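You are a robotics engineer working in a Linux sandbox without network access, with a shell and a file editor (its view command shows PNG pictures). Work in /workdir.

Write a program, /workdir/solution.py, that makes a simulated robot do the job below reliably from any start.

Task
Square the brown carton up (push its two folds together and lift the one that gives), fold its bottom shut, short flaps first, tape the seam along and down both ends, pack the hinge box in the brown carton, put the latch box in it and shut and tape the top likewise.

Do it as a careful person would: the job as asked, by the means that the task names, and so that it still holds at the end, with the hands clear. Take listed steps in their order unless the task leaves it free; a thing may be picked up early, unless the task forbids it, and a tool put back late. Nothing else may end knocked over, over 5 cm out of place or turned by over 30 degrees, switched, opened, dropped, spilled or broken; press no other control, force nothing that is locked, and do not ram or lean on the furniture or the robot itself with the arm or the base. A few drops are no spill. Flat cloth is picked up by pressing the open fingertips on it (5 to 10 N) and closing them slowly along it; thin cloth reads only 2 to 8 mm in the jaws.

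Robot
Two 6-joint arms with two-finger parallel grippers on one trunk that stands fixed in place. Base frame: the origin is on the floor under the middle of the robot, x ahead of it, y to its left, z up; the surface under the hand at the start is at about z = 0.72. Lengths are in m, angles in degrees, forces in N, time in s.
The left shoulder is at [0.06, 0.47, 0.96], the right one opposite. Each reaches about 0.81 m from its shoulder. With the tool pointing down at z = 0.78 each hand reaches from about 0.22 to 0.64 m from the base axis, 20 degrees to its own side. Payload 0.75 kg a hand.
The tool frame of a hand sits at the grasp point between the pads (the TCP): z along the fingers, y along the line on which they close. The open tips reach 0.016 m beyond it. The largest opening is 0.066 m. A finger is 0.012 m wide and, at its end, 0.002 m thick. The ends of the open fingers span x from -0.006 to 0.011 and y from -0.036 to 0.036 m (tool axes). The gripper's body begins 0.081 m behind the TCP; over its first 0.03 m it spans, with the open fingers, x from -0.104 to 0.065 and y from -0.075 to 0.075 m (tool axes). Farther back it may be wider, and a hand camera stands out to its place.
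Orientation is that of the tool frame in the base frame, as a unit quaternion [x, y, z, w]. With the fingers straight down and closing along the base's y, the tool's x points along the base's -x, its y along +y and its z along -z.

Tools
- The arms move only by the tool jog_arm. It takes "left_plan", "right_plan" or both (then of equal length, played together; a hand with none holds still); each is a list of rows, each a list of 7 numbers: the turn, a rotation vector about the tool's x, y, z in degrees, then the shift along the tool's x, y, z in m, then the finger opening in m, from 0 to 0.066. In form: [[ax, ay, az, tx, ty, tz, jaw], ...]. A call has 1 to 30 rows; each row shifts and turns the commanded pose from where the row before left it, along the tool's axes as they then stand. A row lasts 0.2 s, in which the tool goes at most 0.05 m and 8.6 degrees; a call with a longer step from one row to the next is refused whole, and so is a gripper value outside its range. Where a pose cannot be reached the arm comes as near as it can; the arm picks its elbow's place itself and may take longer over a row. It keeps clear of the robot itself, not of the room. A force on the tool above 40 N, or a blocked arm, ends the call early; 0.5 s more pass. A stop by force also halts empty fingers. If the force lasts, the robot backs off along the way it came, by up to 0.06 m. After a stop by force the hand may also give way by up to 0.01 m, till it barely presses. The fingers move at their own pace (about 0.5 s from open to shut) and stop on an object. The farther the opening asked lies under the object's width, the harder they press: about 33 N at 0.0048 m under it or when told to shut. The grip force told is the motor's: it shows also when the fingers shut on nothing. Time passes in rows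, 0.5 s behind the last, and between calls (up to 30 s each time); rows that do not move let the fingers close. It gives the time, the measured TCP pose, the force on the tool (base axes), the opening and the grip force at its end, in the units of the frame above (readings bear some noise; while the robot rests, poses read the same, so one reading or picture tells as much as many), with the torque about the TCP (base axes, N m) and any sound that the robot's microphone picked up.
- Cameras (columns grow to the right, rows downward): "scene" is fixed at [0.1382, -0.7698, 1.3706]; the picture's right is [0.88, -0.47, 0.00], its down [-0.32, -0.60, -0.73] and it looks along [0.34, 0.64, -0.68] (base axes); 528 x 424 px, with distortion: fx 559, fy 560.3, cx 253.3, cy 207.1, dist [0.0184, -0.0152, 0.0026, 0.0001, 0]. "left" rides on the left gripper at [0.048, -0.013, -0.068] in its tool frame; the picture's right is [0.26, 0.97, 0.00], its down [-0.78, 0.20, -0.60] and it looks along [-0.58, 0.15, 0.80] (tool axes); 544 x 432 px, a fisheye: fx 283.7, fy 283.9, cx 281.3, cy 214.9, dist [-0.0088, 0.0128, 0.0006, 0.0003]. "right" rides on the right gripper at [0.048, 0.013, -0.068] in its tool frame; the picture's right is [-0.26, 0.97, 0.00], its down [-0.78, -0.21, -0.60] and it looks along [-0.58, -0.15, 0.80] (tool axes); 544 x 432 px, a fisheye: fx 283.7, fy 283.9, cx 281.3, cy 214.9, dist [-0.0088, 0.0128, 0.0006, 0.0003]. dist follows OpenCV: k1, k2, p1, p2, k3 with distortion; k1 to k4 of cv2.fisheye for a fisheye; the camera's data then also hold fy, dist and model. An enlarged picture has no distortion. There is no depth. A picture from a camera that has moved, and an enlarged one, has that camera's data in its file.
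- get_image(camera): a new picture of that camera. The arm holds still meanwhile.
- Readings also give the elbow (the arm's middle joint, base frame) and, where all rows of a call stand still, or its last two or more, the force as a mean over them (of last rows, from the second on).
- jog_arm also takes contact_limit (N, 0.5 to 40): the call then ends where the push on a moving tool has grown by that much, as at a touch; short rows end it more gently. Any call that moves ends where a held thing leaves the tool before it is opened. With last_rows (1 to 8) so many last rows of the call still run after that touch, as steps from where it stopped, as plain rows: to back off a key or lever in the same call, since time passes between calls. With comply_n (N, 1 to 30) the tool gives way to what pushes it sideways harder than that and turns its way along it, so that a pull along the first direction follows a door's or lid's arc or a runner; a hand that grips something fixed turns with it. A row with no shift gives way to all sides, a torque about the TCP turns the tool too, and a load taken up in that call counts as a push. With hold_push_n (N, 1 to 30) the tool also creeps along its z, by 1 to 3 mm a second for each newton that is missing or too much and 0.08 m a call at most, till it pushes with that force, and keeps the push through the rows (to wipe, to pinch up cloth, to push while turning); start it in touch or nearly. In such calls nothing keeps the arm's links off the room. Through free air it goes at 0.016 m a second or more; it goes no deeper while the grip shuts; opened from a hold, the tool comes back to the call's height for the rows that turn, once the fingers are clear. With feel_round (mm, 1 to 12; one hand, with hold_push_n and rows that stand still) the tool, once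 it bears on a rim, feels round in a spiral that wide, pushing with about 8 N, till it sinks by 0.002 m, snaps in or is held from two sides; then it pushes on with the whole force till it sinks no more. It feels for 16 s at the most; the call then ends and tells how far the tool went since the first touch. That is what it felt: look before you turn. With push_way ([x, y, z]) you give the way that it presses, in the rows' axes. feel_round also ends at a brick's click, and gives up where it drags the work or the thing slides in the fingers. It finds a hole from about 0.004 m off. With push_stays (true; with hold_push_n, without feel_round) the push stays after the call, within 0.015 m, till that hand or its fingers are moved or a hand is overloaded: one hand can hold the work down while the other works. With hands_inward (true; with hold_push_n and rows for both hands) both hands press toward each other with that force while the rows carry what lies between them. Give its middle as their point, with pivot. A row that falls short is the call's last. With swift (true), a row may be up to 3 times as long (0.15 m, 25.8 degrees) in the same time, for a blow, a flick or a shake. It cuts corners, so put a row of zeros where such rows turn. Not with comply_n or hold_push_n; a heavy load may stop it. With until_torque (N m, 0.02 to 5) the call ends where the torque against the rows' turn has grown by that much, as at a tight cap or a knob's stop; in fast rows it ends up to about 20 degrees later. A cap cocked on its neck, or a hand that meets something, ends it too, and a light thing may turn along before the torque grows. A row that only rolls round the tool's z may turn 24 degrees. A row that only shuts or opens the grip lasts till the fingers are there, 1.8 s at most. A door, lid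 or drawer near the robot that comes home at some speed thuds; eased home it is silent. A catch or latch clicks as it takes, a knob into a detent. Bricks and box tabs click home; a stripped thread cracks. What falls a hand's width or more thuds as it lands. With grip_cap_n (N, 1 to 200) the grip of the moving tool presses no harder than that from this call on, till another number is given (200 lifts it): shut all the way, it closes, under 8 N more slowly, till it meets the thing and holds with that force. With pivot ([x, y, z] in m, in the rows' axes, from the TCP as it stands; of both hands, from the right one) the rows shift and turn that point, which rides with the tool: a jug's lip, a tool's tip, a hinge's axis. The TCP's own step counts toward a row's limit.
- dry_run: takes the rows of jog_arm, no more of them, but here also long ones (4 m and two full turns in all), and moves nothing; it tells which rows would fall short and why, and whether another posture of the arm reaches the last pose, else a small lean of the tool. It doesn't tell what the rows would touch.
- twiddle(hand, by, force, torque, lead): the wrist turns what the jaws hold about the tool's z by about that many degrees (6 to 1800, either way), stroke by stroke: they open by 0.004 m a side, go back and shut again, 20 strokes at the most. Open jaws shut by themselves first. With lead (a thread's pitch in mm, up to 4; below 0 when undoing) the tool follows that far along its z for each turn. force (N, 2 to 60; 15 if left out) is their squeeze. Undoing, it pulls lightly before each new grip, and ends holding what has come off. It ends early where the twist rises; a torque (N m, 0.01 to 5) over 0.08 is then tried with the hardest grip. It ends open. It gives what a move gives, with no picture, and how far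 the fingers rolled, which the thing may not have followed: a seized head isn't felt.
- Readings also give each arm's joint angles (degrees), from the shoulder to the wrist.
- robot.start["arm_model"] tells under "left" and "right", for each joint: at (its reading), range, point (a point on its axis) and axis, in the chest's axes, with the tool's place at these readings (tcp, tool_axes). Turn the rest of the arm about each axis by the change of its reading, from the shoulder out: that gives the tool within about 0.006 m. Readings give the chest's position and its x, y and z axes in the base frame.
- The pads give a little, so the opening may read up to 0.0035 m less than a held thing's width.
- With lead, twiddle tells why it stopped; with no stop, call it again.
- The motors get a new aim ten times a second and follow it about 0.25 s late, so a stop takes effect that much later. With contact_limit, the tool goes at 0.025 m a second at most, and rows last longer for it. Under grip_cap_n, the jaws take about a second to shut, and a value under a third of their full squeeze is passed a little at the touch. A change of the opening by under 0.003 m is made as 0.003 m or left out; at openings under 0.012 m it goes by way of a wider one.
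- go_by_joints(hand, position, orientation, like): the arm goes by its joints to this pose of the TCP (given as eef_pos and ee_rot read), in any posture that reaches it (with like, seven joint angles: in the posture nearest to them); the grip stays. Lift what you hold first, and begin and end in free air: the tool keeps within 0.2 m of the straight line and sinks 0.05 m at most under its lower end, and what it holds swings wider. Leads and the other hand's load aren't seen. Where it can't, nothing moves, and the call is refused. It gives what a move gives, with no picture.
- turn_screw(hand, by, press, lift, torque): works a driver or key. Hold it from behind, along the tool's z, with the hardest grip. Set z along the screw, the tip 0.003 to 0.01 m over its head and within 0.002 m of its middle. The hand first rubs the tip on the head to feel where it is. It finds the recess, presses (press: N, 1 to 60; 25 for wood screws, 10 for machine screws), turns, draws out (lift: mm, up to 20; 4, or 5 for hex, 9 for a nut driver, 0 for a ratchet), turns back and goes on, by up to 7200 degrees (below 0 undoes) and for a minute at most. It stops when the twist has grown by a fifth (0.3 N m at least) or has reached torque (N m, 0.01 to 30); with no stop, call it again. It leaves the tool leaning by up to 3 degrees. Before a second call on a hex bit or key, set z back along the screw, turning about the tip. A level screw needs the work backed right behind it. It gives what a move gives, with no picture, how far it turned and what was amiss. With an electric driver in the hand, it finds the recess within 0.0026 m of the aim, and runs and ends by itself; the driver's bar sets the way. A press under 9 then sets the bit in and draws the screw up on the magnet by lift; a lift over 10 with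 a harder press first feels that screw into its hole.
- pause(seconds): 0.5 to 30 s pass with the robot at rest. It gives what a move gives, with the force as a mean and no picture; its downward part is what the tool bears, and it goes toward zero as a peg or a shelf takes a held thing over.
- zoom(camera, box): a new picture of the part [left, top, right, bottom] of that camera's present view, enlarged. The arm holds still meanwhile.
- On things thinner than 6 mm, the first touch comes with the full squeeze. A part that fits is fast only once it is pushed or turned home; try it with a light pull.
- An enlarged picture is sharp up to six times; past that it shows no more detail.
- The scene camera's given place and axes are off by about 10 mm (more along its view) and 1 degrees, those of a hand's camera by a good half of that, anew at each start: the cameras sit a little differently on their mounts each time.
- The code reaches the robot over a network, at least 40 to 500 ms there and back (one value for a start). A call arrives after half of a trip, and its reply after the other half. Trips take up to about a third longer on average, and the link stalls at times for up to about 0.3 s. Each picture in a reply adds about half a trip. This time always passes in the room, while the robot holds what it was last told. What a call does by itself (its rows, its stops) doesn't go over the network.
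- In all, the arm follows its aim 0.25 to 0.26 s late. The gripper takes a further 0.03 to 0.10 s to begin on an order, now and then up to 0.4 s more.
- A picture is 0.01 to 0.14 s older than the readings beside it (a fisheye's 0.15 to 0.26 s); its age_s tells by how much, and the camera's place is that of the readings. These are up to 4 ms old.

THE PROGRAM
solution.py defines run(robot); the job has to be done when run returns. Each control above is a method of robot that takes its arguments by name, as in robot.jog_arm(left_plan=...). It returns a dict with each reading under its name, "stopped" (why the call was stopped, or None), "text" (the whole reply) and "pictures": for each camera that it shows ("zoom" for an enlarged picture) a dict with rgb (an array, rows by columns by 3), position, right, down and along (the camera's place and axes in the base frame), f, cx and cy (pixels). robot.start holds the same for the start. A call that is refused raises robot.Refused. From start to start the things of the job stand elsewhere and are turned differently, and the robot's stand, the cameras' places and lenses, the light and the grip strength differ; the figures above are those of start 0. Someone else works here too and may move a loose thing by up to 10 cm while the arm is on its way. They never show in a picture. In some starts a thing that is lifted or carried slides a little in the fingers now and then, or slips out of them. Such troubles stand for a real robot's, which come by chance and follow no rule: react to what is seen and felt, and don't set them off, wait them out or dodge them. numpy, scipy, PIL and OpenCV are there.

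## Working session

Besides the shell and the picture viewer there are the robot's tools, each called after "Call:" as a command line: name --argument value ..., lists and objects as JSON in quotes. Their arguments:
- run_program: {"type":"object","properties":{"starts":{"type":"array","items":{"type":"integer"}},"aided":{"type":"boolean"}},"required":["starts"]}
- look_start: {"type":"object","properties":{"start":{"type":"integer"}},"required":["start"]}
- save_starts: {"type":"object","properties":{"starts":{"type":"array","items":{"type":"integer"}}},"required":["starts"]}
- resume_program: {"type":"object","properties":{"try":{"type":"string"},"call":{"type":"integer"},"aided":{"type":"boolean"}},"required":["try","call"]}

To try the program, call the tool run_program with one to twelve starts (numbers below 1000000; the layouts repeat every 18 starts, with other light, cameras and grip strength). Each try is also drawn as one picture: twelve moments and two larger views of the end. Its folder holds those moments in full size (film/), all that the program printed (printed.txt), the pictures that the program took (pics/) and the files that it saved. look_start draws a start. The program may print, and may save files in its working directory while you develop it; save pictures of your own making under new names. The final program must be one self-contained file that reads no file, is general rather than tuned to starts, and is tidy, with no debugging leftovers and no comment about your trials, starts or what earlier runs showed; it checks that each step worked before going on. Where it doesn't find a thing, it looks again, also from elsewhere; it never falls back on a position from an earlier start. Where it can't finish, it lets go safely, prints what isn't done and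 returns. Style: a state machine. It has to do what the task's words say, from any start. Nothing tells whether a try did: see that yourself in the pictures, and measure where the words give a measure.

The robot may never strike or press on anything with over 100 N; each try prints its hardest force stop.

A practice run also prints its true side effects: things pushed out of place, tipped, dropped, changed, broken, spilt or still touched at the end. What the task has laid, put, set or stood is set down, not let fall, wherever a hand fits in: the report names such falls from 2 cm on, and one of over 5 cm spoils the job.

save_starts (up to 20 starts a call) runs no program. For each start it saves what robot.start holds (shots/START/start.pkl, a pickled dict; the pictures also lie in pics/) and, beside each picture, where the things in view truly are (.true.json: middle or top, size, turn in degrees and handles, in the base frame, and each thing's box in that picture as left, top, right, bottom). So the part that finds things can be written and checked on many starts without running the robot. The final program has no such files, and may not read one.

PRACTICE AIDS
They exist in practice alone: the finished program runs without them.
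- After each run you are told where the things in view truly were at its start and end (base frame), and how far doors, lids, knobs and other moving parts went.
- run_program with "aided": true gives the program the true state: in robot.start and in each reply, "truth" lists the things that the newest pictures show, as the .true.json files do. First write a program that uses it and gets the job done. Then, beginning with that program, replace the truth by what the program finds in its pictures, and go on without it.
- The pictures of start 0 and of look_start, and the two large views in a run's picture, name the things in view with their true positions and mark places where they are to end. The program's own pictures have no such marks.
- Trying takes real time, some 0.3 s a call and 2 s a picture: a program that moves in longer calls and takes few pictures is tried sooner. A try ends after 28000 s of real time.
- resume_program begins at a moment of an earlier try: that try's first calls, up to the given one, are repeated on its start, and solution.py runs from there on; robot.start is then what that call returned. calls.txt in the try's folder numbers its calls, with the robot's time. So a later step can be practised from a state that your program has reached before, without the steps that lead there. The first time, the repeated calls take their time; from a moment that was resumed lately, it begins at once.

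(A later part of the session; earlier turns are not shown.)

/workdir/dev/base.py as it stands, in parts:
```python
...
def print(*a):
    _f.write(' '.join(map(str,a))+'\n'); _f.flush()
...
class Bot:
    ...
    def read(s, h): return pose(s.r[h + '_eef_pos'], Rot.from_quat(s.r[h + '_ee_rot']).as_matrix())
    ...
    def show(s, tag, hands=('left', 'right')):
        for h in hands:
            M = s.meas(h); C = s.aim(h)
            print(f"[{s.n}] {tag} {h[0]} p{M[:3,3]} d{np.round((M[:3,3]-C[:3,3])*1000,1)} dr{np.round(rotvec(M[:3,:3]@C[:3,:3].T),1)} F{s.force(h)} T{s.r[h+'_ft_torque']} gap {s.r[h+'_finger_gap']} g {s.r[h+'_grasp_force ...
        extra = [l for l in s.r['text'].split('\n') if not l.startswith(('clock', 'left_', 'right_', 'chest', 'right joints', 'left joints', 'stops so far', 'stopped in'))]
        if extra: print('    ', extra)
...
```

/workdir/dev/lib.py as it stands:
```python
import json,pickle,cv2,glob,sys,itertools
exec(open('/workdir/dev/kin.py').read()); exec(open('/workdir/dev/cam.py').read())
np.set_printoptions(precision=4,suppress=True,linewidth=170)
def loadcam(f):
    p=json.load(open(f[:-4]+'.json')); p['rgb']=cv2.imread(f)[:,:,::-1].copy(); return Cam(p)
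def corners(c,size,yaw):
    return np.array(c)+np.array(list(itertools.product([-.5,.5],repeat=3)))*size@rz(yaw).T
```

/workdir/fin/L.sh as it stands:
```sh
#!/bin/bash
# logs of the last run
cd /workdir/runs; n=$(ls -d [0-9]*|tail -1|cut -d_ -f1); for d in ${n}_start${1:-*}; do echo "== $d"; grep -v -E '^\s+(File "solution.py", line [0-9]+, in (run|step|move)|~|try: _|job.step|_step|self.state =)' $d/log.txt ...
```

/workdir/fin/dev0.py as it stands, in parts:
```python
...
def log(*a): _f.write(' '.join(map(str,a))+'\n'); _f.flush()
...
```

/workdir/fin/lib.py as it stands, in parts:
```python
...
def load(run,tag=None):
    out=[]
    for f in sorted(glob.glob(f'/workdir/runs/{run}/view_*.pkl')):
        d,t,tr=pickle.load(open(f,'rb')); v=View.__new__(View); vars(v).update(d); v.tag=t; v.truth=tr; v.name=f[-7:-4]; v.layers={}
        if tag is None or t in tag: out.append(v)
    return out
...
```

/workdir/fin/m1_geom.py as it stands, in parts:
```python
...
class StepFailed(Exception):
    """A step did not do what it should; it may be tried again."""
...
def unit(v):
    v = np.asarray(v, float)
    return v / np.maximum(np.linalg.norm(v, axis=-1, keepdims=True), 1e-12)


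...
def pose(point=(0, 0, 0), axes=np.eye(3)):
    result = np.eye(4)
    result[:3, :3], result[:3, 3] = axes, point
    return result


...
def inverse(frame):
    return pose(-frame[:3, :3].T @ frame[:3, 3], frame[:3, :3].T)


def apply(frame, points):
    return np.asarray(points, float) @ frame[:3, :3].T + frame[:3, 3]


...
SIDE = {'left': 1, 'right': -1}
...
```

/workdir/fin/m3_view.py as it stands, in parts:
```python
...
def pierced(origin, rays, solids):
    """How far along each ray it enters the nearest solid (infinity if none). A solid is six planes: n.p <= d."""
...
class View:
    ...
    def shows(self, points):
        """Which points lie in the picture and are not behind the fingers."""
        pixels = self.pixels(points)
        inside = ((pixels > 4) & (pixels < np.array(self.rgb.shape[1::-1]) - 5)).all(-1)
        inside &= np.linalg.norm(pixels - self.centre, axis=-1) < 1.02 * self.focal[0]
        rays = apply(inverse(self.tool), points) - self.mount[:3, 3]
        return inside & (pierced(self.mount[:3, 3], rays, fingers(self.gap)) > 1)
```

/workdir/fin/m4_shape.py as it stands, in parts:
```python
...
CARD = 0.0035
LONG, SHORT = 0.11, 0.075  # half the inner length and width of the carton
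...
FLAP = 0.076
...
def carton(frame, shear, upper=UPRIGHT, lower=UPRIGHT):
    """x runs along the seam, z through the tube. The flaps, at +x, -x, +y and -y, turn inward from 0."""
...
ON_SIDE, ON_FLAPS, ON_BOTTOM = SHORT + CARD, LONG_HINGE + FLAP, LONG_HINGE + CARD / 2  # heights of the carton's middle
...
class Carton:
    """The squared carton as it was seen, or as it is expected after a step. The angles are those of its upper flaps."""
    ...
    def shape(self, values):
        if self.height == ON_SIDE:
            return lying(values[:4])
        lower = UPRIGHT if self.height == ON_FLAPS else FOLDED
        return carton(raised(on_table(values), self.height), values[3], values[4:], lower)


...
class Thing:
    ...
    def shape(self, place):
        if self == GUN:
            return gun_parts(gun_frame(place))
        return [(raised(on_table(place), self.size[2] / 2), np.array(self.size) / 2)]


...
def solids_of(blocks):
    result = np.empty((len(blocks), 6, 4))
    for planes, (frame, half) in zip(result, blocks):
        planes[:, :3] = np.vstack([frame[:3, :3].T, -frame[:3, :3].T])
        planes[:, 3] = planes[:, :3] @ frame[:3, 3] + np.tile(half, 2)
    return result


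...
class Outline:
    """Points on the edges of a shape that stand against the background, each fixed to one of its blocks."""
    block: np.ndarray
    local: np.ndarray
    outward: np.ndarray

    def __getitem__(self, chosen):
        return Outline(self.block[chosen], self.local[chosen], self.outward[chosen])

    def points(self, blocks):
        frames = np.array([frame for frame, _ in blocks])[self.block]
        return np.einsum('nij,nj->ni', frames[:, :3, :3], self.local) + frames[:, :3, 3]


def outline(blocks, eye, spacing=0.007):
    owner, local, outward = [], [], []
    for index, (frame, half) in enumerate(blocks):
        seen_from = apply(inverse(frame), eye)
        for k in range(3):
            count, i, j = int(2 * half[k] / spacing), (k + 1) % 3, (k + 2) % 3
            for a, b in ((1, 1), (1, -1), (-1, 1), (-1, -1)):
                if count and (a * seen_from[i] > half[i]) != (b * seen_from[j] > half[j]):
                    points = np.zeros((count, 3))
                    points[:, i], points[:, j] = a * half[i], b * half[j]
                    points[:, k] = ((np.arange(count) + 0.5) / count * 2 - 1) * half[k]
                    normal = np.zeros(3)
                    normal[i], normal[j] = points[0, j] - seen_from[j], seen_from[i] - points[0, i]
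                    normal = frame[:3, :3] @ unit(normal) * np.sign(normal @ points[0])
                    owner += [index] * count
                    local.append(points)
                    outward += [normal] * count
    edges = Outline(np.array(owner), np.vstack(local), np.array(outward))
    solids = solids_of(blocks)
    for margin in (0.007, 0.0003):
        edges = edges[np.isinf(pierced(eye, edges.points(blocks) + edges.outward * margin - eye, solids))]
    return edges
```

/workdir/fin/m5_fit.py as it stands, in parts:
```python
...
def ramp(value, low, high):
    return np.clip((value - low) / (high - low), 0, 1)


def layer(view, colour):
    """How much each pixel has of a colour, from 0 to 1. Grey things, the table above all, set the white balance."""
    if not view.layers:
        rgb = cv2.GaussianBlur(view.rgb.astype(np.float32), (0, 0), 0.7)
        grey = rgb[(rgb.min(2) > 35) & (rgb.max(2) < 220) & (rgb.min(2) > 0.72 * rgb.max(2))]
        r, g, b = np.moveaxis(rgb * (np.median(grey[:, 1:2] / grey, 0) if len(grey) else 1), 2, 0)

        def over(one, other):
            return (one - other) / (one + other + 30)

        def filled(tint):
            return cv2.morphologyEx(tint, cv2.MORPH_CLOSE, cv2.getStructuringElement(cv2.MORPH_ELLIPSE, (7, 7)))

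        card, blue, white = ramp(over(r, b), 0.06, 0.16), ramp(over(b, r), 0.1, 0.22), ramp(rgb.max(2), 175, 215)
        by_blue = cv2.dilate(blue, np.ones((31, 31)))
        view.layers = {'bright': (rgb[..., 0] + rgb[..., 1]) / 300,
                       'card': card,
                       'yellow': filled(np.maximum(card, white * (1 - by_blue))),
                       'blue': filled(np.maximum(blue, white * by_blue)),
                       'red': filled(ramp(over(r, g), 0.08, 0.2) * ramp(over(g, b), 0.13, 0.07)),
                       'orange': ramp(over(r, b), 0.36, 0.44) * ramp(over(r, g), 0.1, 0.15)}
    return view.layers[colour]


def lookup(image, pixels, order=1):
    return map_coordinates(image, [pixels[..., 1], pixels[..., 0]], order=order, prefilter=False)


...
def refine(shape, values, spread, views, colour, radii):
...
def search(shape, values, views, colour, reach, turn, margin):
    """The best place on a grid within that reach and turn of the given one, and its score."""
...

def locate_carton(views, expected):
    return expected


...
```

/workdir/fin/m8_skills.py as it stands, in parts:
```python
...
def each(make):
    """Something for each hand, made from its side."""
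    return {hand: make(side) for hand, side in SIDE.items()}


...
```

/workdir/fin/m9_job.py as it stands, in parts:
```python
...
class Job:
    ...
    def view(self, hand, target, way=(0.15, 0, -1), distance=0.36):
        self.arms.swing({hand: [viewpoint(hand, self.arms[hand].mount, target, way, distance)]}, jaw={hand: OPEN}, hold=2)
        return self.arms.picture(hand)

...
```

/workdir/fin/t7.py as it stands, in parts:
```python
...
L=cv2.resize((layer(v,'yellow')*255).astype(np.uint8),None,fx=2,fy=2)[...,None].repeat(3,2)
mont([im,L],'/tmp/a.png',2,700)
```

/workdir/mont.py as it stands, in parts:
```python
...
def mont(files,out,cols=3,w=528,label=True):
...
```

Call:
resume_program --try "063_start0" --call 322 --aided true

```text
start 0: the program ran to its end; ended at 968 s after 121 calls; force stops 0; side effects: none; picture: runs/066_start0/film.png
truly, at the start (base frame, m): brown carton middle [0.32, -0.135, 0.722], turned -90.0 degrees; hinge box middle [0.394, 0.201, 0.734], turned -170.0 degrees; brown carton inside top [0.28, -0.135, 0.798], turned -90.0 degrees; latch box middle [0.444, 0.1, 0.737], turned 175.0 degrees; brown carton left wall middle [0.32, -0.1, 0.728], turned to 2.0 degrees (shut 90.0, open 0.0); brown carton left top flap middle [0.4, -0.1, 0.728], turned to 0.0 degrees (shut 90.0, open 0.0); brown carton left bottom flap middle [0.24, -0.1, 0.728], turned to 0.0 degrees (shut 90.0, open 0.0); brown carton front top flap middle [0.404, -0.135, 0.722], turned to 0.0 degrees (shut 90.0, open 0.0); brown carton front bottom flap middle [0.236, -0.135, 0.722], turned to 0.0 degrees (shut 90.0, open 0.0); brown carton back wall middle [0.32, -0.285, 0.731], turned to 178.0 degrees (shut 90.0, open 0.0);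 brown carton back top flap middle [0.404, -0.285, 0.731], turned to 0.0 degrees (shut 90.0, open 0.0); brown carton back bottom flap middle [0.236, -0.285, 0.731], turned to 0.0 degrees (shut 90.0, open 0.0); brown carton right wall middle [0.32, -0.32, 0.724], turned to 2.0 degrees (shut 90.0, open 0.0); brown carton right top flap middle [0.4, -0.32, 0.724], turned to -0.0 degrees (shut 90.0, open 0.0); brown carton right bottom flap middle [0.24, -0.32, 0.724], turned to -0.0 degrees (shut 90.0, open 0.0); leaflet middle [0.699, -0.21, 0.853], turned -90.0 degrees
truly, at the end (base frame, m): brown carton middle [0.413, -0.081, 0.767], turned -48.0 degrees; brown carton right top flap middle [0.406, -0.187, 0.809], turned to 89.9 degrees (shut 90.0, open 0.0); red tape gun middle [0.355, -0.556, 0.749], turned 10.0 degrees; brown carton right wall middle [0.432, -0.216, 0.767], turned to 90.0 degrees (shut 90.0, open 0.0); brown carton back top flap middle [0.328, -0.159, 0.813], turned to 90.2 degrees (shut 90.0, open 0.0); brown carton back wall middle [0.3, -0.185, 0.767], turned to 90.0 degrees (shut 90.0, open 0.0); brown carton front top flap middle [0.385, -0.107, 0.813], turned to 90.3 degrees (shut 90.0, open 0.0); brown carton left top flap middle [0.306, -0.079, 0.809], turned to 89.9 degrees (shut 90.0, open 0.0); brown carton left wall middle [0.281, -0.051, 0.767], turned to 90.0 degrees (shut 90.0, open 0.0); leaflet middle [0.699, -0.21, 0.853], turned -90.0 degrees
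truly, parts that move: brown carton left wall turns from 90 (shut) to 0 (open) degrees: 2 at the start, 2 to 90 on the way, 90 at the end; brown carton left top flap turns from 90 (shut) to 0 (open) degrees: 0 at the start, 0 to 144.3 on the way, 89.9 at the end; brown carton left bottom flap turns from 90 (shut) to 0 (open) degrees: 0 at the start, 0 to 90 on the way, 89.7 at the end; brown carton front top flap turns from 90 (shut) to 0 (open) degrees: 0 at the start, -76.7 to 91.1 on the way, 90.3 at the end; brown carton front bottom flap turns from 90 (shut) to 0 (open) degrees: 0 at the start, 0 to 90.3 on the way, 90 at the end; brown carton back wall turns from 90 (shut) to 0 (open) degrees: 178 at the start, 90 to 178 on the way, 90 at the end; brown carton back top flap turns from 90 (shut) to 0 (open) degrees: 0 at the start, -42 to 91.1 on the way, 90.2 at the end; brown carton back bottom flap turns from 90 (shut) to 0 (open) degrees: 0 at the start, 0 to 90.3 on the way, 90 at the end
```

```bash
cd /workdir/fin; ./L.sh 0
```

```text
== 066_start0
[322] PACK/top t=
325   true x 0.3458 y 0.0314 h 89.4 z 0.047 sh 89.8 S 0 1 L -42 -43 0.0001 [ 0. -0.  1.]
329   locate latch box [0.54  0.302 0.561] true [   0.541    0.301 -179.53 ] z 0.737 tilt 0 err -0.2 0.4 0.1
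331   locate latch box [ 0.541  0.302 -0.056] true [   0.541    0.301 -179.53 ] z 0.737 tilt 0 err 0.3 0.5 -0.5
[345] PACK/top t=
[345] FOLD_SHORTS/top t=
348   true x 0.3458 y 0.0314 h 89.4 z 0.047 sh 89.8 S 0 1 L -42 -43 0.0001 [ 0. -0.  1.]
[355] FOLD_SHORTS/top t=758.5
358   true x 0.3458 y 0.0314 h 89.4 z 0.047 sh 89.8 S 86 86 L -42 -43 0.0001 [ 0. -0.  1.]
[358] FOLD_LONGS/top t=
[366] FOLD_LONGS/top t=786.3
369   true x 0.3471 y 0.0342 h 88.7 z 0.047 sh 89.9 S 87 87 L 53 53 0.0001 [ 0. -0.  1.]
[369] TAPE/top t=
381   true x 0.3562 y -0.1308 h 132.5 z 0.047 sh 89.9 S 87 87 L 52 52 0.0001 [0. 0. 1.]
384   locate tape gun [ 0.43  -0.554  8.41 ] true [ 0.431 -0.554  8.47 ] z 0.749 tilt 0 err -0.3 0.1 -0.1
386   confirm tape gun [82 82]
  h 415 heard: snap
[424] TAPE/top t=932.4
427   true x 0.3577 y -0.1303 h 133.1 z 0.047 sh 90.0 S 90 90 L 90 90 0.0001 [0. 0. 1.]
[427] RETURN_GUN/top t=
430   locate tape gun [ 0.431 -0.55   7.573] true [ 0.432 -0.551  7.47 ] z 0.749 tilt 0 err -1.0 0.6 0.1
432   confirm tape gun [65 65]
[439] RETURN_GUN/top t=960.8
442   locate tape gun [ 0.36  -0.553 10.623] true [ 0.36  -0.553 10.47 ] z 0.749 tilt 0 err 0.5 -0.1 0.2
```

View /workdir/runs/066_start0/film.png

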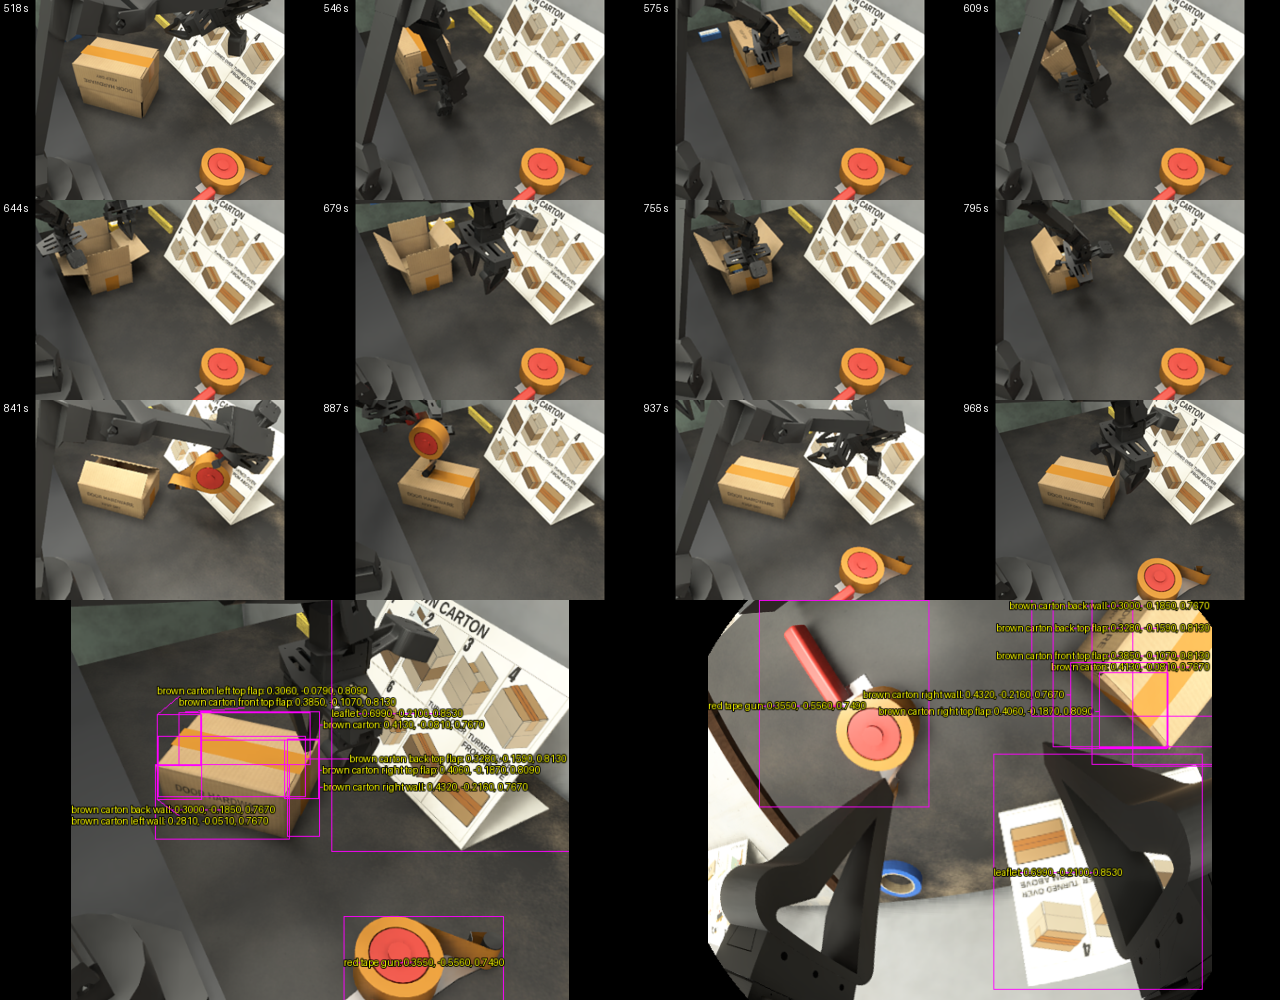

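```bash
cd /workdir/fin; export OMP_NUM_THREADS=1 OPENBLAS_NUM_THREADS=1; cat >> lib.py <<'E'
def looks(run):
    vs={int(v.name):v for v in load(run)}; out=[]
    for f in sorted(glob.glob(f'/workdir/runs/{run}/look_*.pkl')):
        n=int(f[-7:-4]); e,t=pickle.load(open(f,'rb'))
        if n in vs and n-1 in vs: out.append((n,[vs[n-1],vs[n]],Carton(**e),t and Carton(**t)))
    return out
def fmt(c): return 'x %.4f y %.4f h %.1f z %.3f sh %.1f S %.0f %.0f L %.0f %.0f'%(*c.place,c.height,c.shear,*c.shorts,*c.longs)
E
cat > t8.py <<'E'
from lib import *
ims=[]
for run,ns in (('062_start0',None),('063_start0',None),('066_start0',None)):
    L=looks(run); print(run,[l[0] for l in L])
L=looks('062_start0')+looks('063_start0')+looks('066_start0')
for n,vs,e,t in L: print(n,vs[0].tag,fmt(t))
E
python3 t8.py; ls ../runs | tail -8
```

```text
062_start0 [130, 142, 151, 161]
063_start0 [172, 184, 231, 243, 256, 268, 281, 293, 302, 325]
066_start0 [325, 348, 358, 369, 381, 427]
130 SQUARE/bottom x 0.4140 y 0.0345 h 87.8 z 0.079 sh 88.2 S 0 -0 L 0 0
142 STAND_UP/bottom x 0.3419 y 0.0311 h 91.1 z 0.121 sh 83.9 S 0 -0 L 0 0
151 SPREAD/bottom x 0.3405 y 0.0301 h 87.8 z 0.121 sh 89.9 S 0 -0 L -21 -27
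161 FOLD_SHORTS/bottom x 0.3401 y 0.0306 h 87.8 z 0.121 sh 89.6 S 86 86 L -21 -27
172 FOLD_LONGS/bottom x 0.3429 y 0.0309 h 88.0 z 0.121 sh 90.2 S 87 87 L 52 52
184 TAPE/bottom x 0.3547 y -0.1302 h 132.1 z 0.121 sh 89.9 S 87 87 L 52 52
231 TAPE/bottom x 0.3562 y -0.1263 h 132.5 z 0.121 sh 89.8 S 90 90 L 90 90
243 TURN_OVER/bottom x 0.3446 y 0.0306 h 89.7 z 0.121 sh 89.8 S 90 90 L 90 90
256 TURN_OVER/bottom x 0.3881 y 0.0286 h 86.3 z 0.079 sh 89.8 S 0 1 L 1 1
268 TURN_OVER/bottom x 0.3450 y 0.0316 h 90.1 z 0.079 sh 89.8 S 0 1 L 1 1
281 TURN_OVER/bottom x 0.3874 y 0.0275 h 86.5 z 0.047 sh 89.8 S 0 1 L 1 1
293 SPREAD/top x 0.3469 y 0.0307 h 89.9 z 0.047 sh 89.8 S 0 1 L 1 1
302 SPREAD/top x 0.3458 y 0.0314 h 89.4 z 0.047 sh 89.8 S 0 1 L -42 -43
325 PACK/top x 0.3458 y 0.0314 h 89.4 z 0.047 sh 89.8 S 0 1 L -42 -43
325 PACK/top x 0.3458 y 0.0314 h 89.4 z 0.047 sh 89.8 S 0 1 L -42 -43
348 FOLD_SHORTS/top x 0.3458 y 0.0314 h 89.4 z 0.047 sh 89.8 S 0 1 L -42 -43
358 FOLD_SHORTS/top x 0.3458 y 0.0314 h 89.4 z 0.047 sh 89.8 S 86 86 L -42 -43
369 FOLD_LONGS/top x 0.3471 y 0.0342 h 88.7 z 0.047 sh 89.9 S 87 87 L 53 53
381 TAPE/top x 0.3562 y -0.1308 h 132.5 z 0.047 sh 89.9 S 87 87 L 52 52
427 TAPE/top x 0.3577 y -0.1303 h 133.1 z 0.047 sh 90.0 S 90 90 L 90 90
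059_start8
060_start0
061_start0
062_start0
063_start0
064_start0
065_start0
066_start0
```

```bash
cd /workdir/fin; export OMP_NUM_THREADS=1 OPENBLAS_NUM_THREADS=1; cat > t8.py <<'E'
from lib import *
ims=[]
L=looks('062_start0')+looks('063_start0')+looks('066_start0')
for n,vs,e,t in L:
    if str(n) in sys.argv[1:]:
        for v in vs:
            im=v.rgb[0:300,120:450,::-1].copy(); cv2.putText(im,v.name+v.hand[0],(5,20),0,0.6,(0,255,255),1); ims.append(im)
mont(ims,'/tmp/a.png',4,400)
E
python3 t8.py 130 142 161 172 184 302 348 358
```

```text
(no output)
```

View /tmp/a.png

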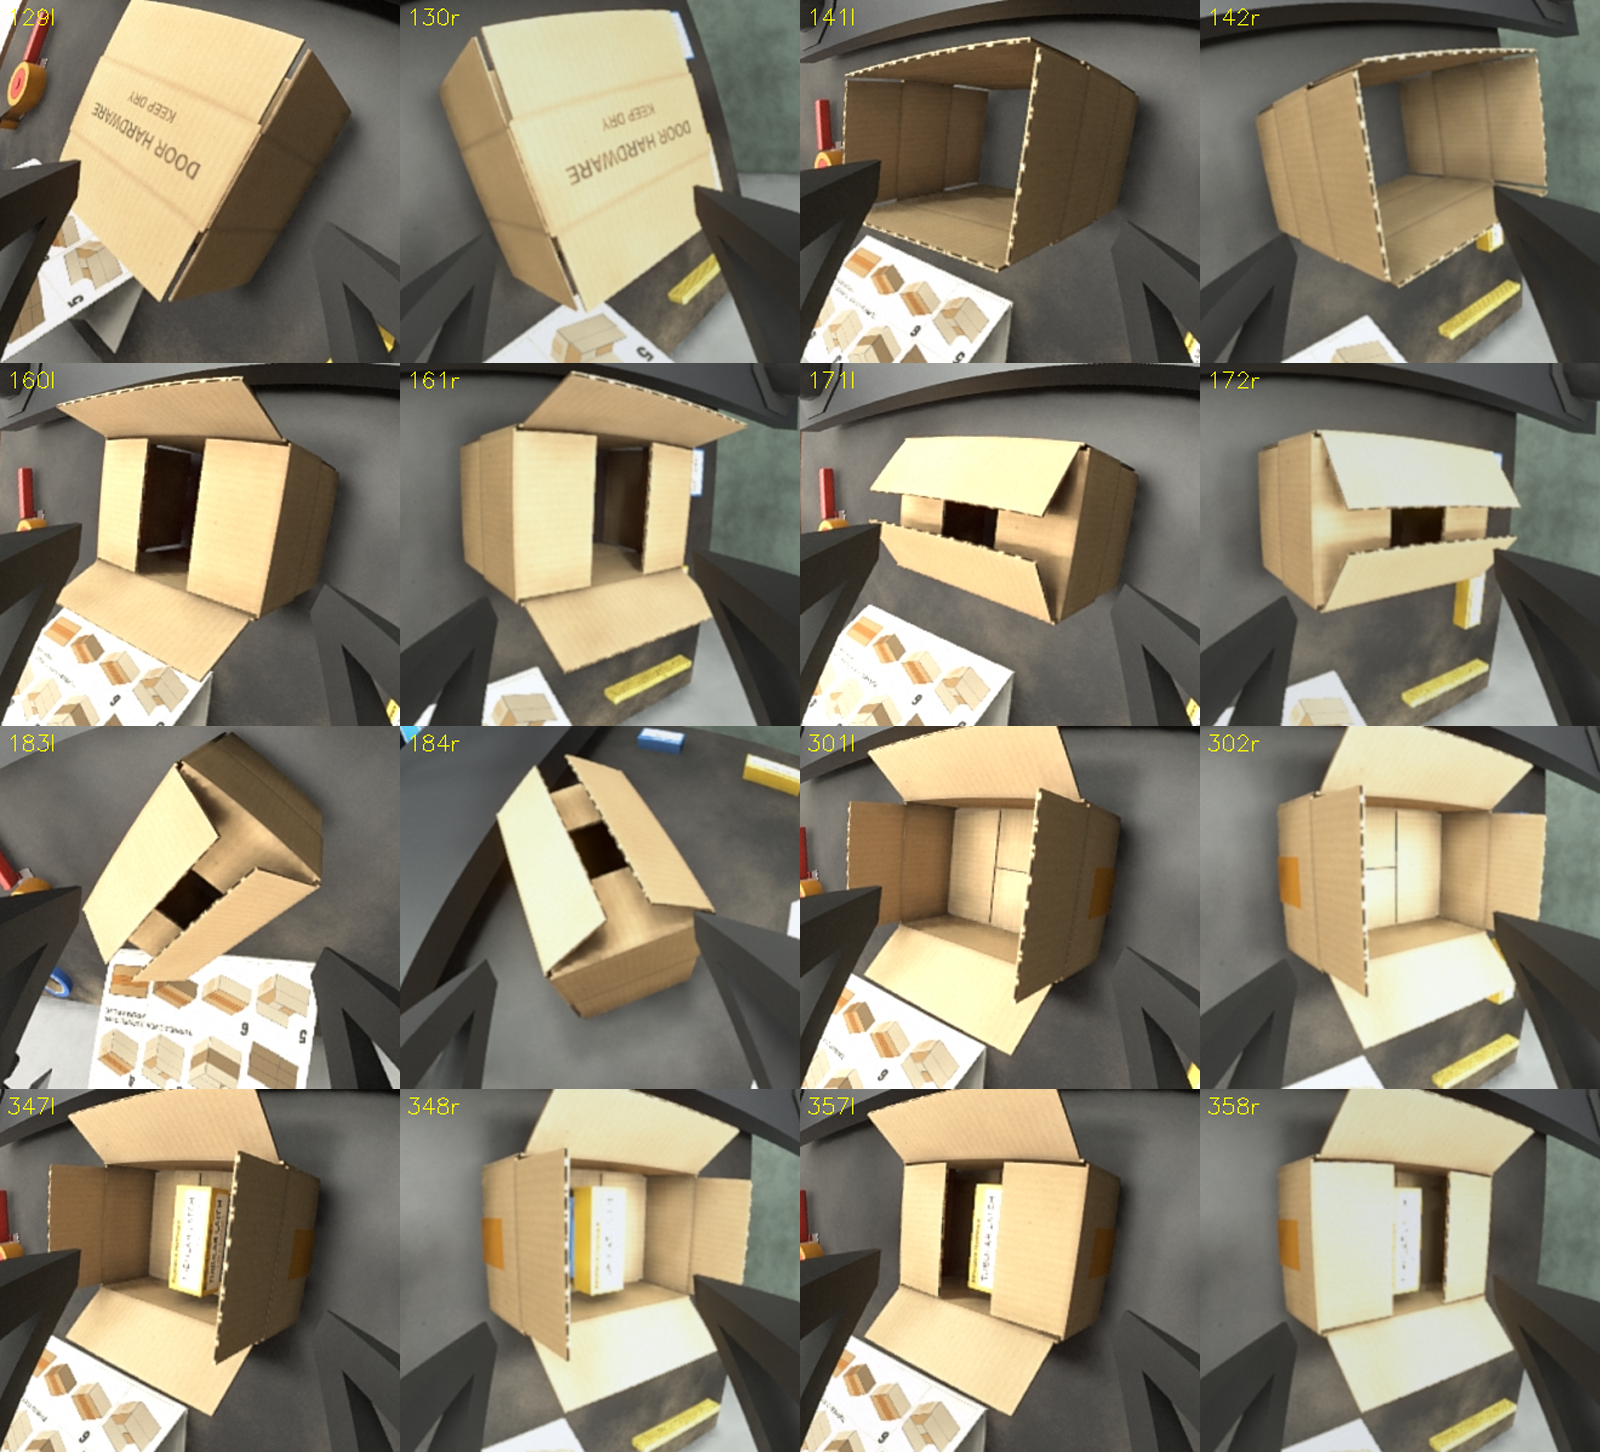

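```bash
cd /workdir/fin; export OMP_NUM_THREADS=1 OPENBLAS_NUM_THREADS=1; python3 - <<'E'
s=open('m4_shape.py').read()
a=s.index('def outline(blocks')
s=s[:a]+'''def rims(blocks, eye, spacing=0.007):
    """The outlines of the blocks, each taken by itself."""
    owner, local, outward = [], [], []
    for index, (frame, half) in enumerate(blocks):
        seen_from = apply(inverse(frame), eye)
        for k in range(3):
            count, i, j = int(2 * half[k] / spacing), (k + 1) % 3, (k + 2) % 3
            for a, b in ((1, 1), (1, -1), (-1, 1), (-1, -1)):
                if count and (a * seen_from[i] > half[i]) != (b * seen_from[j] > half[j]):
                    points = np.zeros((count, 3))
                    points[:, i], points[:, j] = a * half[i], b * half[j]
                    points[:, k] = ((np.arange(count) + 0.5) / count * 2 - 1) * half[k]
                    normal = np.zeros(3)
                    normal[i], normal[j] = points[0, j] - seen_from[j], seen_from[i] - points[0, i]
                    normal = frame[:3, :3] @ unit(normal) * np.sign(normal @ points[0])
                    owner += [index] * count
                    local.append(points)
                    outward += [normal] * count
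    return Outline(np.array(owner), np.vstack(local), np.array(outward))


def outline(blocks, eye, spacing=0.007):
    """The edges of a shape that stand against the background."""
    edges, solids = rims(blocks, eye, spacing), solids_of(blocks)
    for margin in (0.007, 0.0003):
        edges = edges[np.isinf(pierced(eye, edges.points(blocks) + edges.outward * margin - eye, solids))]
    return edges


'''
s=s.replace('"""Points on the edges of a shape that stand against the background, each fixed to one of its blocks."""','"""Points on the edges of a shape, each fixed to one of its blocks."""')
open('m4_shape.py','w').write(s)
s=open('m5_fit.py').read()
s=s.replace('''def locate_carton(views, expected):
    return expected
''','''def sharpness(view, edges, blocks):
    """For each edge point in view, from 0 to 1: how much the picture changes across it."""
    edges = edges[view.shows(edges.points(blocks))]
    points = edges.points(blocks)
    pixels = view.pixels(points)
    normals = unit(view.pixels(points + edges.outward * 1e-3) - pixels)
    across = pixels[:, None] + normals[:, None] * np.arange(-3, 2.1)[:, None]
    return ramp(np.max([np.ptp(lookup(layer(view, tone), across), axis=1) for tone in ('reddish', 'bluish')], 0), 0.06, 0.25)


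def flap_evidence(view, blocks, index):
    """How well the three free edges of one of the carton's upper flaps show, where nothing hides them."""
    flap, eye = blocks[index:index + 1], view.pose[:3, 3]
    edges = rims(flap, eye)
    edges = edges[edges.local[:, 2] > 0.008 - FLAP / 2]
    edges = edges[pierced(eye, edges.points(flap) + edges.outward * 5e-4 - eye, solids_of(blocks)) > 0.99]
    return (sharpness(view, edges, flap) - 0.5).sum()


def fit_carton(views, guess, reach, turn):
    """Fits the carton in one stance. Returns how sharply its outline shows, from 0 to 1, and the carton."""
    values = guess.values
    for reach, turn, margin in ((reach, turn, 0.016), (0.012, 5, 0.006)):
        _, values = search(guess.shape, values, views, 'card', reach, turn, margin)
    values = refine(guess.shape, values, [0.02, 0.02, 10, 10, 10, 10, 10, 10], views, 'card', (12, 8, 5, 3))
    if guess.height != ON_SIDE:
        for flap in (2, 3, 0, 1):
            def evidence(angle):
                blocks = guess.shape([*values[:4 + flap], angle, *values[5 + flap:]])
                return sum(flap_evidence(view, blocks, 3 * flap + 1) for view in views) - 0.04 * abs(angle - guess.values[4 + flap])

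            values[4 + flap] = max(range(-60, 100, 3), key=evidence)
        values = refine(guess.shape, values, [0.02, 0.02, 10, 10, 1, 1, 1, 1], views, 'card', (6, 3))
    blocks = guess.shape(values)
    quality = np.concatenate([sharpness(view, outline(blocks, view.pose[:3, 3]), blocks) for view in views]).mean()
    return quality, Carton(tuple(values[:3]), guess.height, values[3], tuple(values[4:6]), tuple(values[6:]), True)


def locate_carton(views, expected):
    for reach, turn in ((0.03, 10), (0.13, 60)):
        quality, found = fit_carton(views, expected, reach, turn)
        if quality > 0.85:
            return found
    raise StepFailed('the carton is not to be seen as it should stand')
''')
s=s.replace("""        view.layers = {'bright': (rgb[..., 0] + rgb[..., 1]) / 300,
""","""        view.layers = {'bright': (rgb[..., 0] + rgb[..., 1]) / 300,
                       'reddish': np.log(r + 25),
                       'bluish': np.log(b + 25),
""")
open('m5_fit.py','w').write(s)
E
cat > t9.py <<'E'
from lib import *
for run in sys.argv[1:]:
  for n,vs,e,t in looks(run):
    if t is None: continue
    t0=time.time(); q,c=fit_carton(vs,e,0.03,10)
    d=c.values-t.values; print(run,n,vs[0].tag[:8],'q %.2f'%q,'d %.1f %.1f h %.1f sh %.1f  S %.0f %.0f L %.0f %.0f'%(*d[:2]*1e3,*d[2:]),'' if e.height==t.height else 'STANCE','%.1fs'%(time.time()-t0))
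E
python3 t9.py 062_start0 063_start0 066_start0
```

```text
062_start0 130 SQUARE/b q 0.95 d 0.9 -0.5 h 0.1 sh -0.3  S 0 0 L 0 -0  0.3s
062_start0 142 STAND_UP q 0.97 d 0.4 -1.1 h 1.8 sh 11.9  S -3 -1 L 1 1  0.7s
062_start0 151 SPREAD/b q 0.97 d 0.8 -0.6 h 0.0 sh -0.2  S -3 -1 L 1 -0  0.6s
062_start0 161 FOLD_SHO q 0.92 d 0.9 -1.3 h -0.0 sh 0.4  S 1 1 L 1 51  0.7s
063_start0 172 FOLD_LON q 0.98 d 0.5 -0.8 h -0.3 sh -0.6  S -0 -0 L 1 -1  0.7s
063_start0 184 TAPE/bot q 0.95 d 1.1 0.2 h -0.2 sh 0.6  S -0 -0 L -0 -2  0.6s
063_start0 231 TAPE/bot q 0.66 d 1.4 0.2 h -0.3 sh 0.8  S -112 -113 L -84 -33  0.6s
063_start0 243 TURN_OVE q 0.61 d 0.4 -1.1 h -0.2 sh 0.1  S -113 -38 L -110 -66  0.7s
063_start0 256 TURN_OVE q 0.83 d 30.0 0.7 h 0.5 sh -2.7  S -2 -7 L -5 -0 STANCE 0.7s
063_start0 268 TURN_OVE q 0.70 d 1.8 -0.6 h -0.4 sh 0.2  S 0 0 L 0 0  0.3s
063_start0 281 TURN_OVE q 0.97 d 0.8 -0.3 h -0.2 sh 0.3  S -0 -1 L 0 2  0.7s
063_start0 293 SPREAD/t q 0.99 d 0.3 -0.4 h -0.1 sh 0.5  S -1 0 L 1 1  0.7s
063_start0 302 SPREAD/t q 1.00 d 0.8 -0.1 h -0.4 sh -0.1  S -2 1 L -1 -3  0.7s
063_start0 325 PACK/top q 1.00 d 0.7 -0.2 h -0.4 sh -0.0  S -1 1 L -0 -3  0.7s
066_start0 325 PACK/top q 0.99 d 0.3 -0.4 h -0.4 sh -0.2  S -2 1 L -1 -5  0.6s
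066_start0 348 FOLD_SHO q 0.99 d 0.9 0.0 h -0.4 sh -0.3  S 2 1 L -3 -3  0.7s
066_start0 358 FOLD_SHO q 0.99 d 1.1 -0.1 h -0.4 sh -0.3  S 1 -2 L -3 -3  0.6s
066_start0 369 FOLD_LON q 0.97 d 0.5 0.0 h -0.1 sh 0.2  S -0 -3 L 0 -27  0.6s
066_start0 381 TAPE/top q 0.99 d 1.3 -0.3 h 0.0 sh -0.1  S -0 -0 L 0 1  0.6s
066_start0 427 TAPE/top q 0.80 d 1.4 -0.5 h 0.0 sh 0.1  S -113 -126 L -82 -66  0.6s
```

```bash
cd /workdir/fin; export OMP_NUM_THREADS=1 OPENBLAS_NUM_THREADS=1; cat > t10.py <<'E'
from lib import *
ims=[]
for run,nn,flap in (('062_start0',161,3),('066_start0',369,3),('063_start0',231,2)):
  for n,vs,e,t in looks(run):
    if n!=nn: continue
    q,c=fit_carton(vs,e,0.03,10); print(fmt(c)); val=t.values; val[:3]=c.place
    print([(a,[round(flap_evidence(v,e.shape([*val[:4+flap],a,*val[5+flap:]]),3*flap+1)) for v in vs]) for a in range(-36,100,6)])
    for v in vs:
        im=cv2.resize(v.rgb[:,:,::-1],None,fx=2,fy=2); B=c.shape(c.values)
        for i in range(4):
            f=B[3*i+1:3*i+2]; o=rims(f,v.pose[:3,3]); o=o[pierced(v.pose[:3,3],o.points(f)+o.outward*5e-4-v.pose[:3,3],solids_of(B))>0.99]; o=o[v.shows(o.points(f))]
            for u,s in zip(v.pixels(o.points(f)),sharpness(v,o,f)): cv2.circle(im,tuple(map(int,u*2+0.5)),2,(0,int(255*s),int(255*(1-s))),-1)
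        ims.append(im[:600,240:900])
mont(ims,'/tmp/a.png',3,520)
E
python3 t10.py
```

```text
x 0.3410 y 0.0293 h 87.7 z 0.121 sh 90.0 S 87 87 L -20 24
[(-36, [-3, -1]), (-30, [15, 16]), (-24, [15, 16]), (-18, [-10, -5]), (-12, [-12, -11]), (-6, [-12, -12]), (0, [-12, -12]), (6, [-13, -12]), (12, [-13, -13]), (18, [-12, -13]), (24, [22, 13]), (30, [-2, -2]), (36, [-6, -7]), (42, [-5, -6]), (48, [-7, -7]), (54, [-11, -11]), (60, [-14, -13]), (66, [-15, -18]), (72, [-15, -19]), (78, [-16, -19]), (84, [-16, -18]), (90, [-12, -12]), (96, [-2, -5])]
x 0.3476 y 0.0342 h 88.6 z 0.047 sh 90.1 S 87 84 L 53 26
[(-36, [-1, -15]), (-30, [-16, -15]), (-24, [-16, -15]), (-18, [-15, -14]), (-12, [-15, -14]), (-6, [-16, -14]), (0, [-15, -13]), (6, [-14, -13]), (12, [-14, -12]), (18, [-12, -10]), (24, [14, 25]), (30, [-11, -12]), (36, [-12, -11]), (42, [-11, -10]), (48, [-7, -5]), (54, [16, 12]), (60, [4, 1]), (66, [1, -2]), (72, [-8, -13]), (78, [-9, -14]), (84, [-12, -14]), (90, [-9, -11]), (96, [-4, -3])]
x 0.3576 y -0.1261 h 132.1 z 0.121 sh 90.6 S -22 -23 L 7 57
[(-36, [-11, -18]), (-30, [-10, -18]), (-24, [-10, -18]), (-18, [-10, -18]), (-12, [-8, -19]), (-6, [-7, -19]), (0, [-5, -17]), (6, [10, 2]), (12, [-12, -22]), (18, [-14, -22]), (24, [-19, -23]), (30, [-20, -21]), (36, [-2, -3]), (42, [-10, -18]), (48, [-16, -13]), (54, [-16, -13]), (60, [-17, -15]), (66, [-19, -17]), (72, [-17, -15]), (78, [-14, -8]), (84, [-8, -8]), (90, [-10, -10]), (96, [-2, -2])]
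```

View /tmp/a.png

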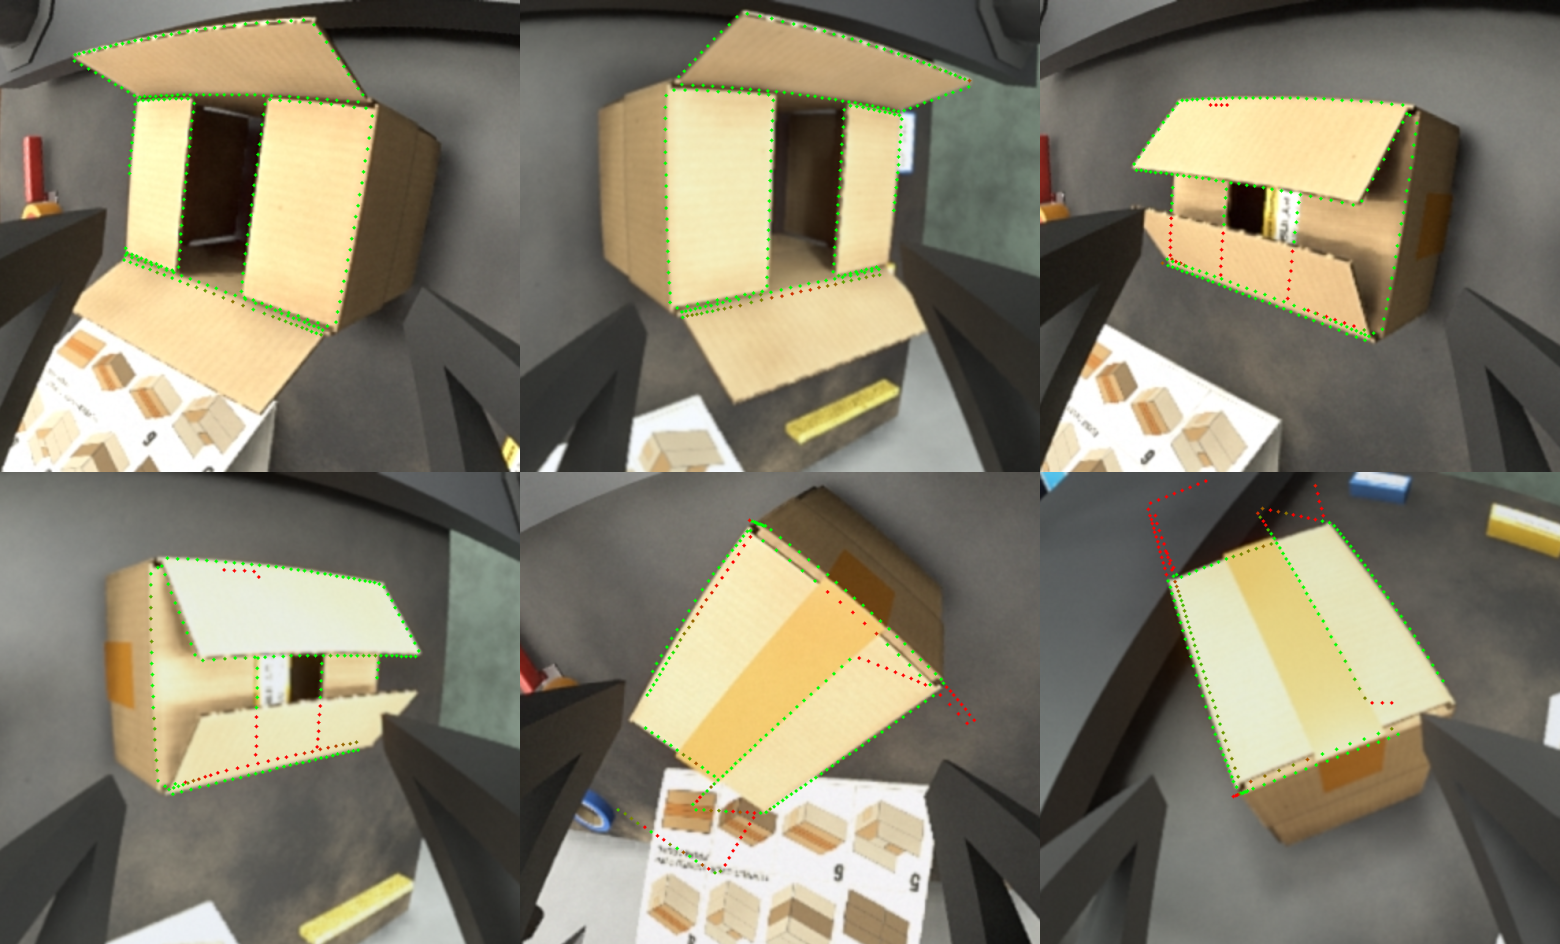

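```bash
cd /workdir/fin; export OMP_NUM_THREADS=1 OPENBLAS_NUM_THREADS=1; python3 - <<'E'
s=open('m5_fit.py').read()
s=s.replace('''    """How well the three free edges of one of the carton's upper flaps show, where nothing hides them."""
    flap, eye = blocks[index:index + 1], view.pose[:3, 3]
''','''    """How well the three free edges of one of the carton's upper flaps show. Seen edge on, a flap tells nothing."""
    flap, eye = blocks[index:index + 1], view.pose[:3, 3]
    facing = abs(unit(apply(inverse(flap[0][0]), eye))[1])
''')
s=s.replace("return (sharpness(view, edges, flap) - 0.5).sum()","return (sharpness(view, edges, flap) - 0.55).sum() * ramp(facing, 0.08, 0.2)")
s=s.replace('''def fit_carton(views''','''def tape_tint(views, found):
    """By how much the seam, and the end walls below it, are yellower than the card beside them: the least of each."""
    def tint(view, points):
        pixels = view.pixels(apply(found.mouth, points))
        return lookup(layer(view, 'reddish'), pixels) - lookup(layer(view, 'bluish'), pixels)

    def band(view, x, z):
        points = [(x, y, z) for y in (-0.008, 0.008, -0.05, 0.05)]
        left, right, *beside = tint(view, points)
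        return min(left, right) - min(beside) if view.shows(apply(found.mouth, points)).all() else -1

    top = min(max(band(view, x, 0.005) for view in views) for x in np.linspace(-0.095, 0.095, 9))
    return top, *(min(band(view, side * (LONG + CARD), z) for z in (-0.012, -0.025)) for view, side in zip(views, SIDE.values()))


def fit_carton(views''')
s=s.replace("    if guess.height != ON_SIDE:\n","    if guess.height != ON_SIDE and guess.longs != (90, 90):\n")
open('m5_fit.py','w').write(s)
E
cat > t9.py <<'E'
from lib import *
for run in sys.argv[1:]:
  for n,vs,e,t in looks(run):
    if t is None: continue
    t0=time.time(); q,c=fit_carton(vs,e,0.03,10)
    d=c.values-t.values; print(run,n,vs[0].tag[:8],'q %.2f'%q,'d %.1f %.1f h %.1f sh %.1f  S %.0f %.0f L %.0f %.0f'%(*d[:2]*1e3,*d[2:]),'' if e.height==t.height else 'STANCE',np.round(tape_tint(vs,c),2) if min(t.longs)>40 else '')
E
python3 t9.py 062_start0 063_start0 066_start0
```

```text
062_start0 130 SQUARE/b q 0.95 d 0.9 -0.5 h 0.1 sh -0.3  S 0 0 L 0 -0  
062_start0 142 STAND_UP q 0.97 d 0.4 -1.1 h 1.8 sh 11.9  S -3 -1 L 1 1  
062_start0 151 SPREAD/b q 0.97 d 0.8 -0.6 h 0.0 sh -0.2  S -3 -1 L 1 -0  
062_start0 161 FOLD_SHO q 0.96 d 0.8 -1.2 h -0.0 sh 0.4  S 1 1 L 1 -0  
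063_start0 172 FOLD_LON q 0.98 d 0.5 -0.8 h -0.3 sh -0.6  S -0 -0 L 1 -1  [ 0.11 -0.02  0.01]
063_start0 184 TAPE/bot q 0.95 d 1.1 0.2 h -0.2 sh 0.6  S -0 -0 L -0 -2  [ 0.25 -0.01 -1.  ]
063_start0 231 TAPE/bot q 0.96 d 1.1 -0.1 h -0.1 sh 0.5  S -16 -3 L -9 -4  [ 0.41  0.58 -1.  ]
063_start0 243 TURN_OVE q 0.71 d 1.1 -0.9 h -0.3 sh 0.2  S -54 -111 L -110 -33  [0.03 0.56 0.71]
063_start0 256 TURN_OVE q 0.80 d 30.9 -0.1 h -0.9 sh -3.1  S -2 -7 L -8 0 STANCE 
063_start0 268 TURN_OVE q 0.70 d 1.8 -0.6 h -0.4 sh 0.2  S 0 0 L 0 0  
063_start0 281 TURN_OVE q 0.98 d 0.7 -0.2 h -0.2 sh 0.3  S -0 -1 L 3 2  
063_start0 293 SPREAD/t q 0.89 d 0.5 -0.5 h -0.2 sh 0.5  S -1 0 L -28 1  
063_start0 302 SPREAD/t q 1.00 d 0.8 -0.1 h -0.4 sh -0.1  S -2 1 L -1 -3  
063_start0 325 PACK/top q 1.00 d 0.7 -0.2 h -0.4 sh -0.0  S -1 1 L -0 -3  
066_start0 325 PACK/top q 0.99 d 0.3 -0.4 h -0.4 sh -0.2  S -2 1 L -1 -5  
066_start0 348 FOLD_SHO q 0.99 d 0.9 0.0 h -0.4 sh -0.3  S 2 1 L -3 -3  
066_start0 358 FOLD_SHO q 0.99 d 1.1 -0.1 h -0.4 sh -0.3  S 1 -2 L -3 -3  
066_start0 369 FOLD_LON q 0.99 d 0.5 -0.0 h -0.1 sh 0.2  S -0 -0 L 0 -2  [ 0.11 -0.    0.01]
066_start0 381 TAPE/top q 0.99 d 1.3 -0.3 h 0.0 sh -0.1  S -0 -0 L 0 1  [0.15 0.   0.01]
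066_start0 427 TAPE/top q 0.99 d 0.9 -0.4 h -0.1 sh 0.2  S -15 -18 L -9 -9  [ 0.4   0.59 -1.  ]
```

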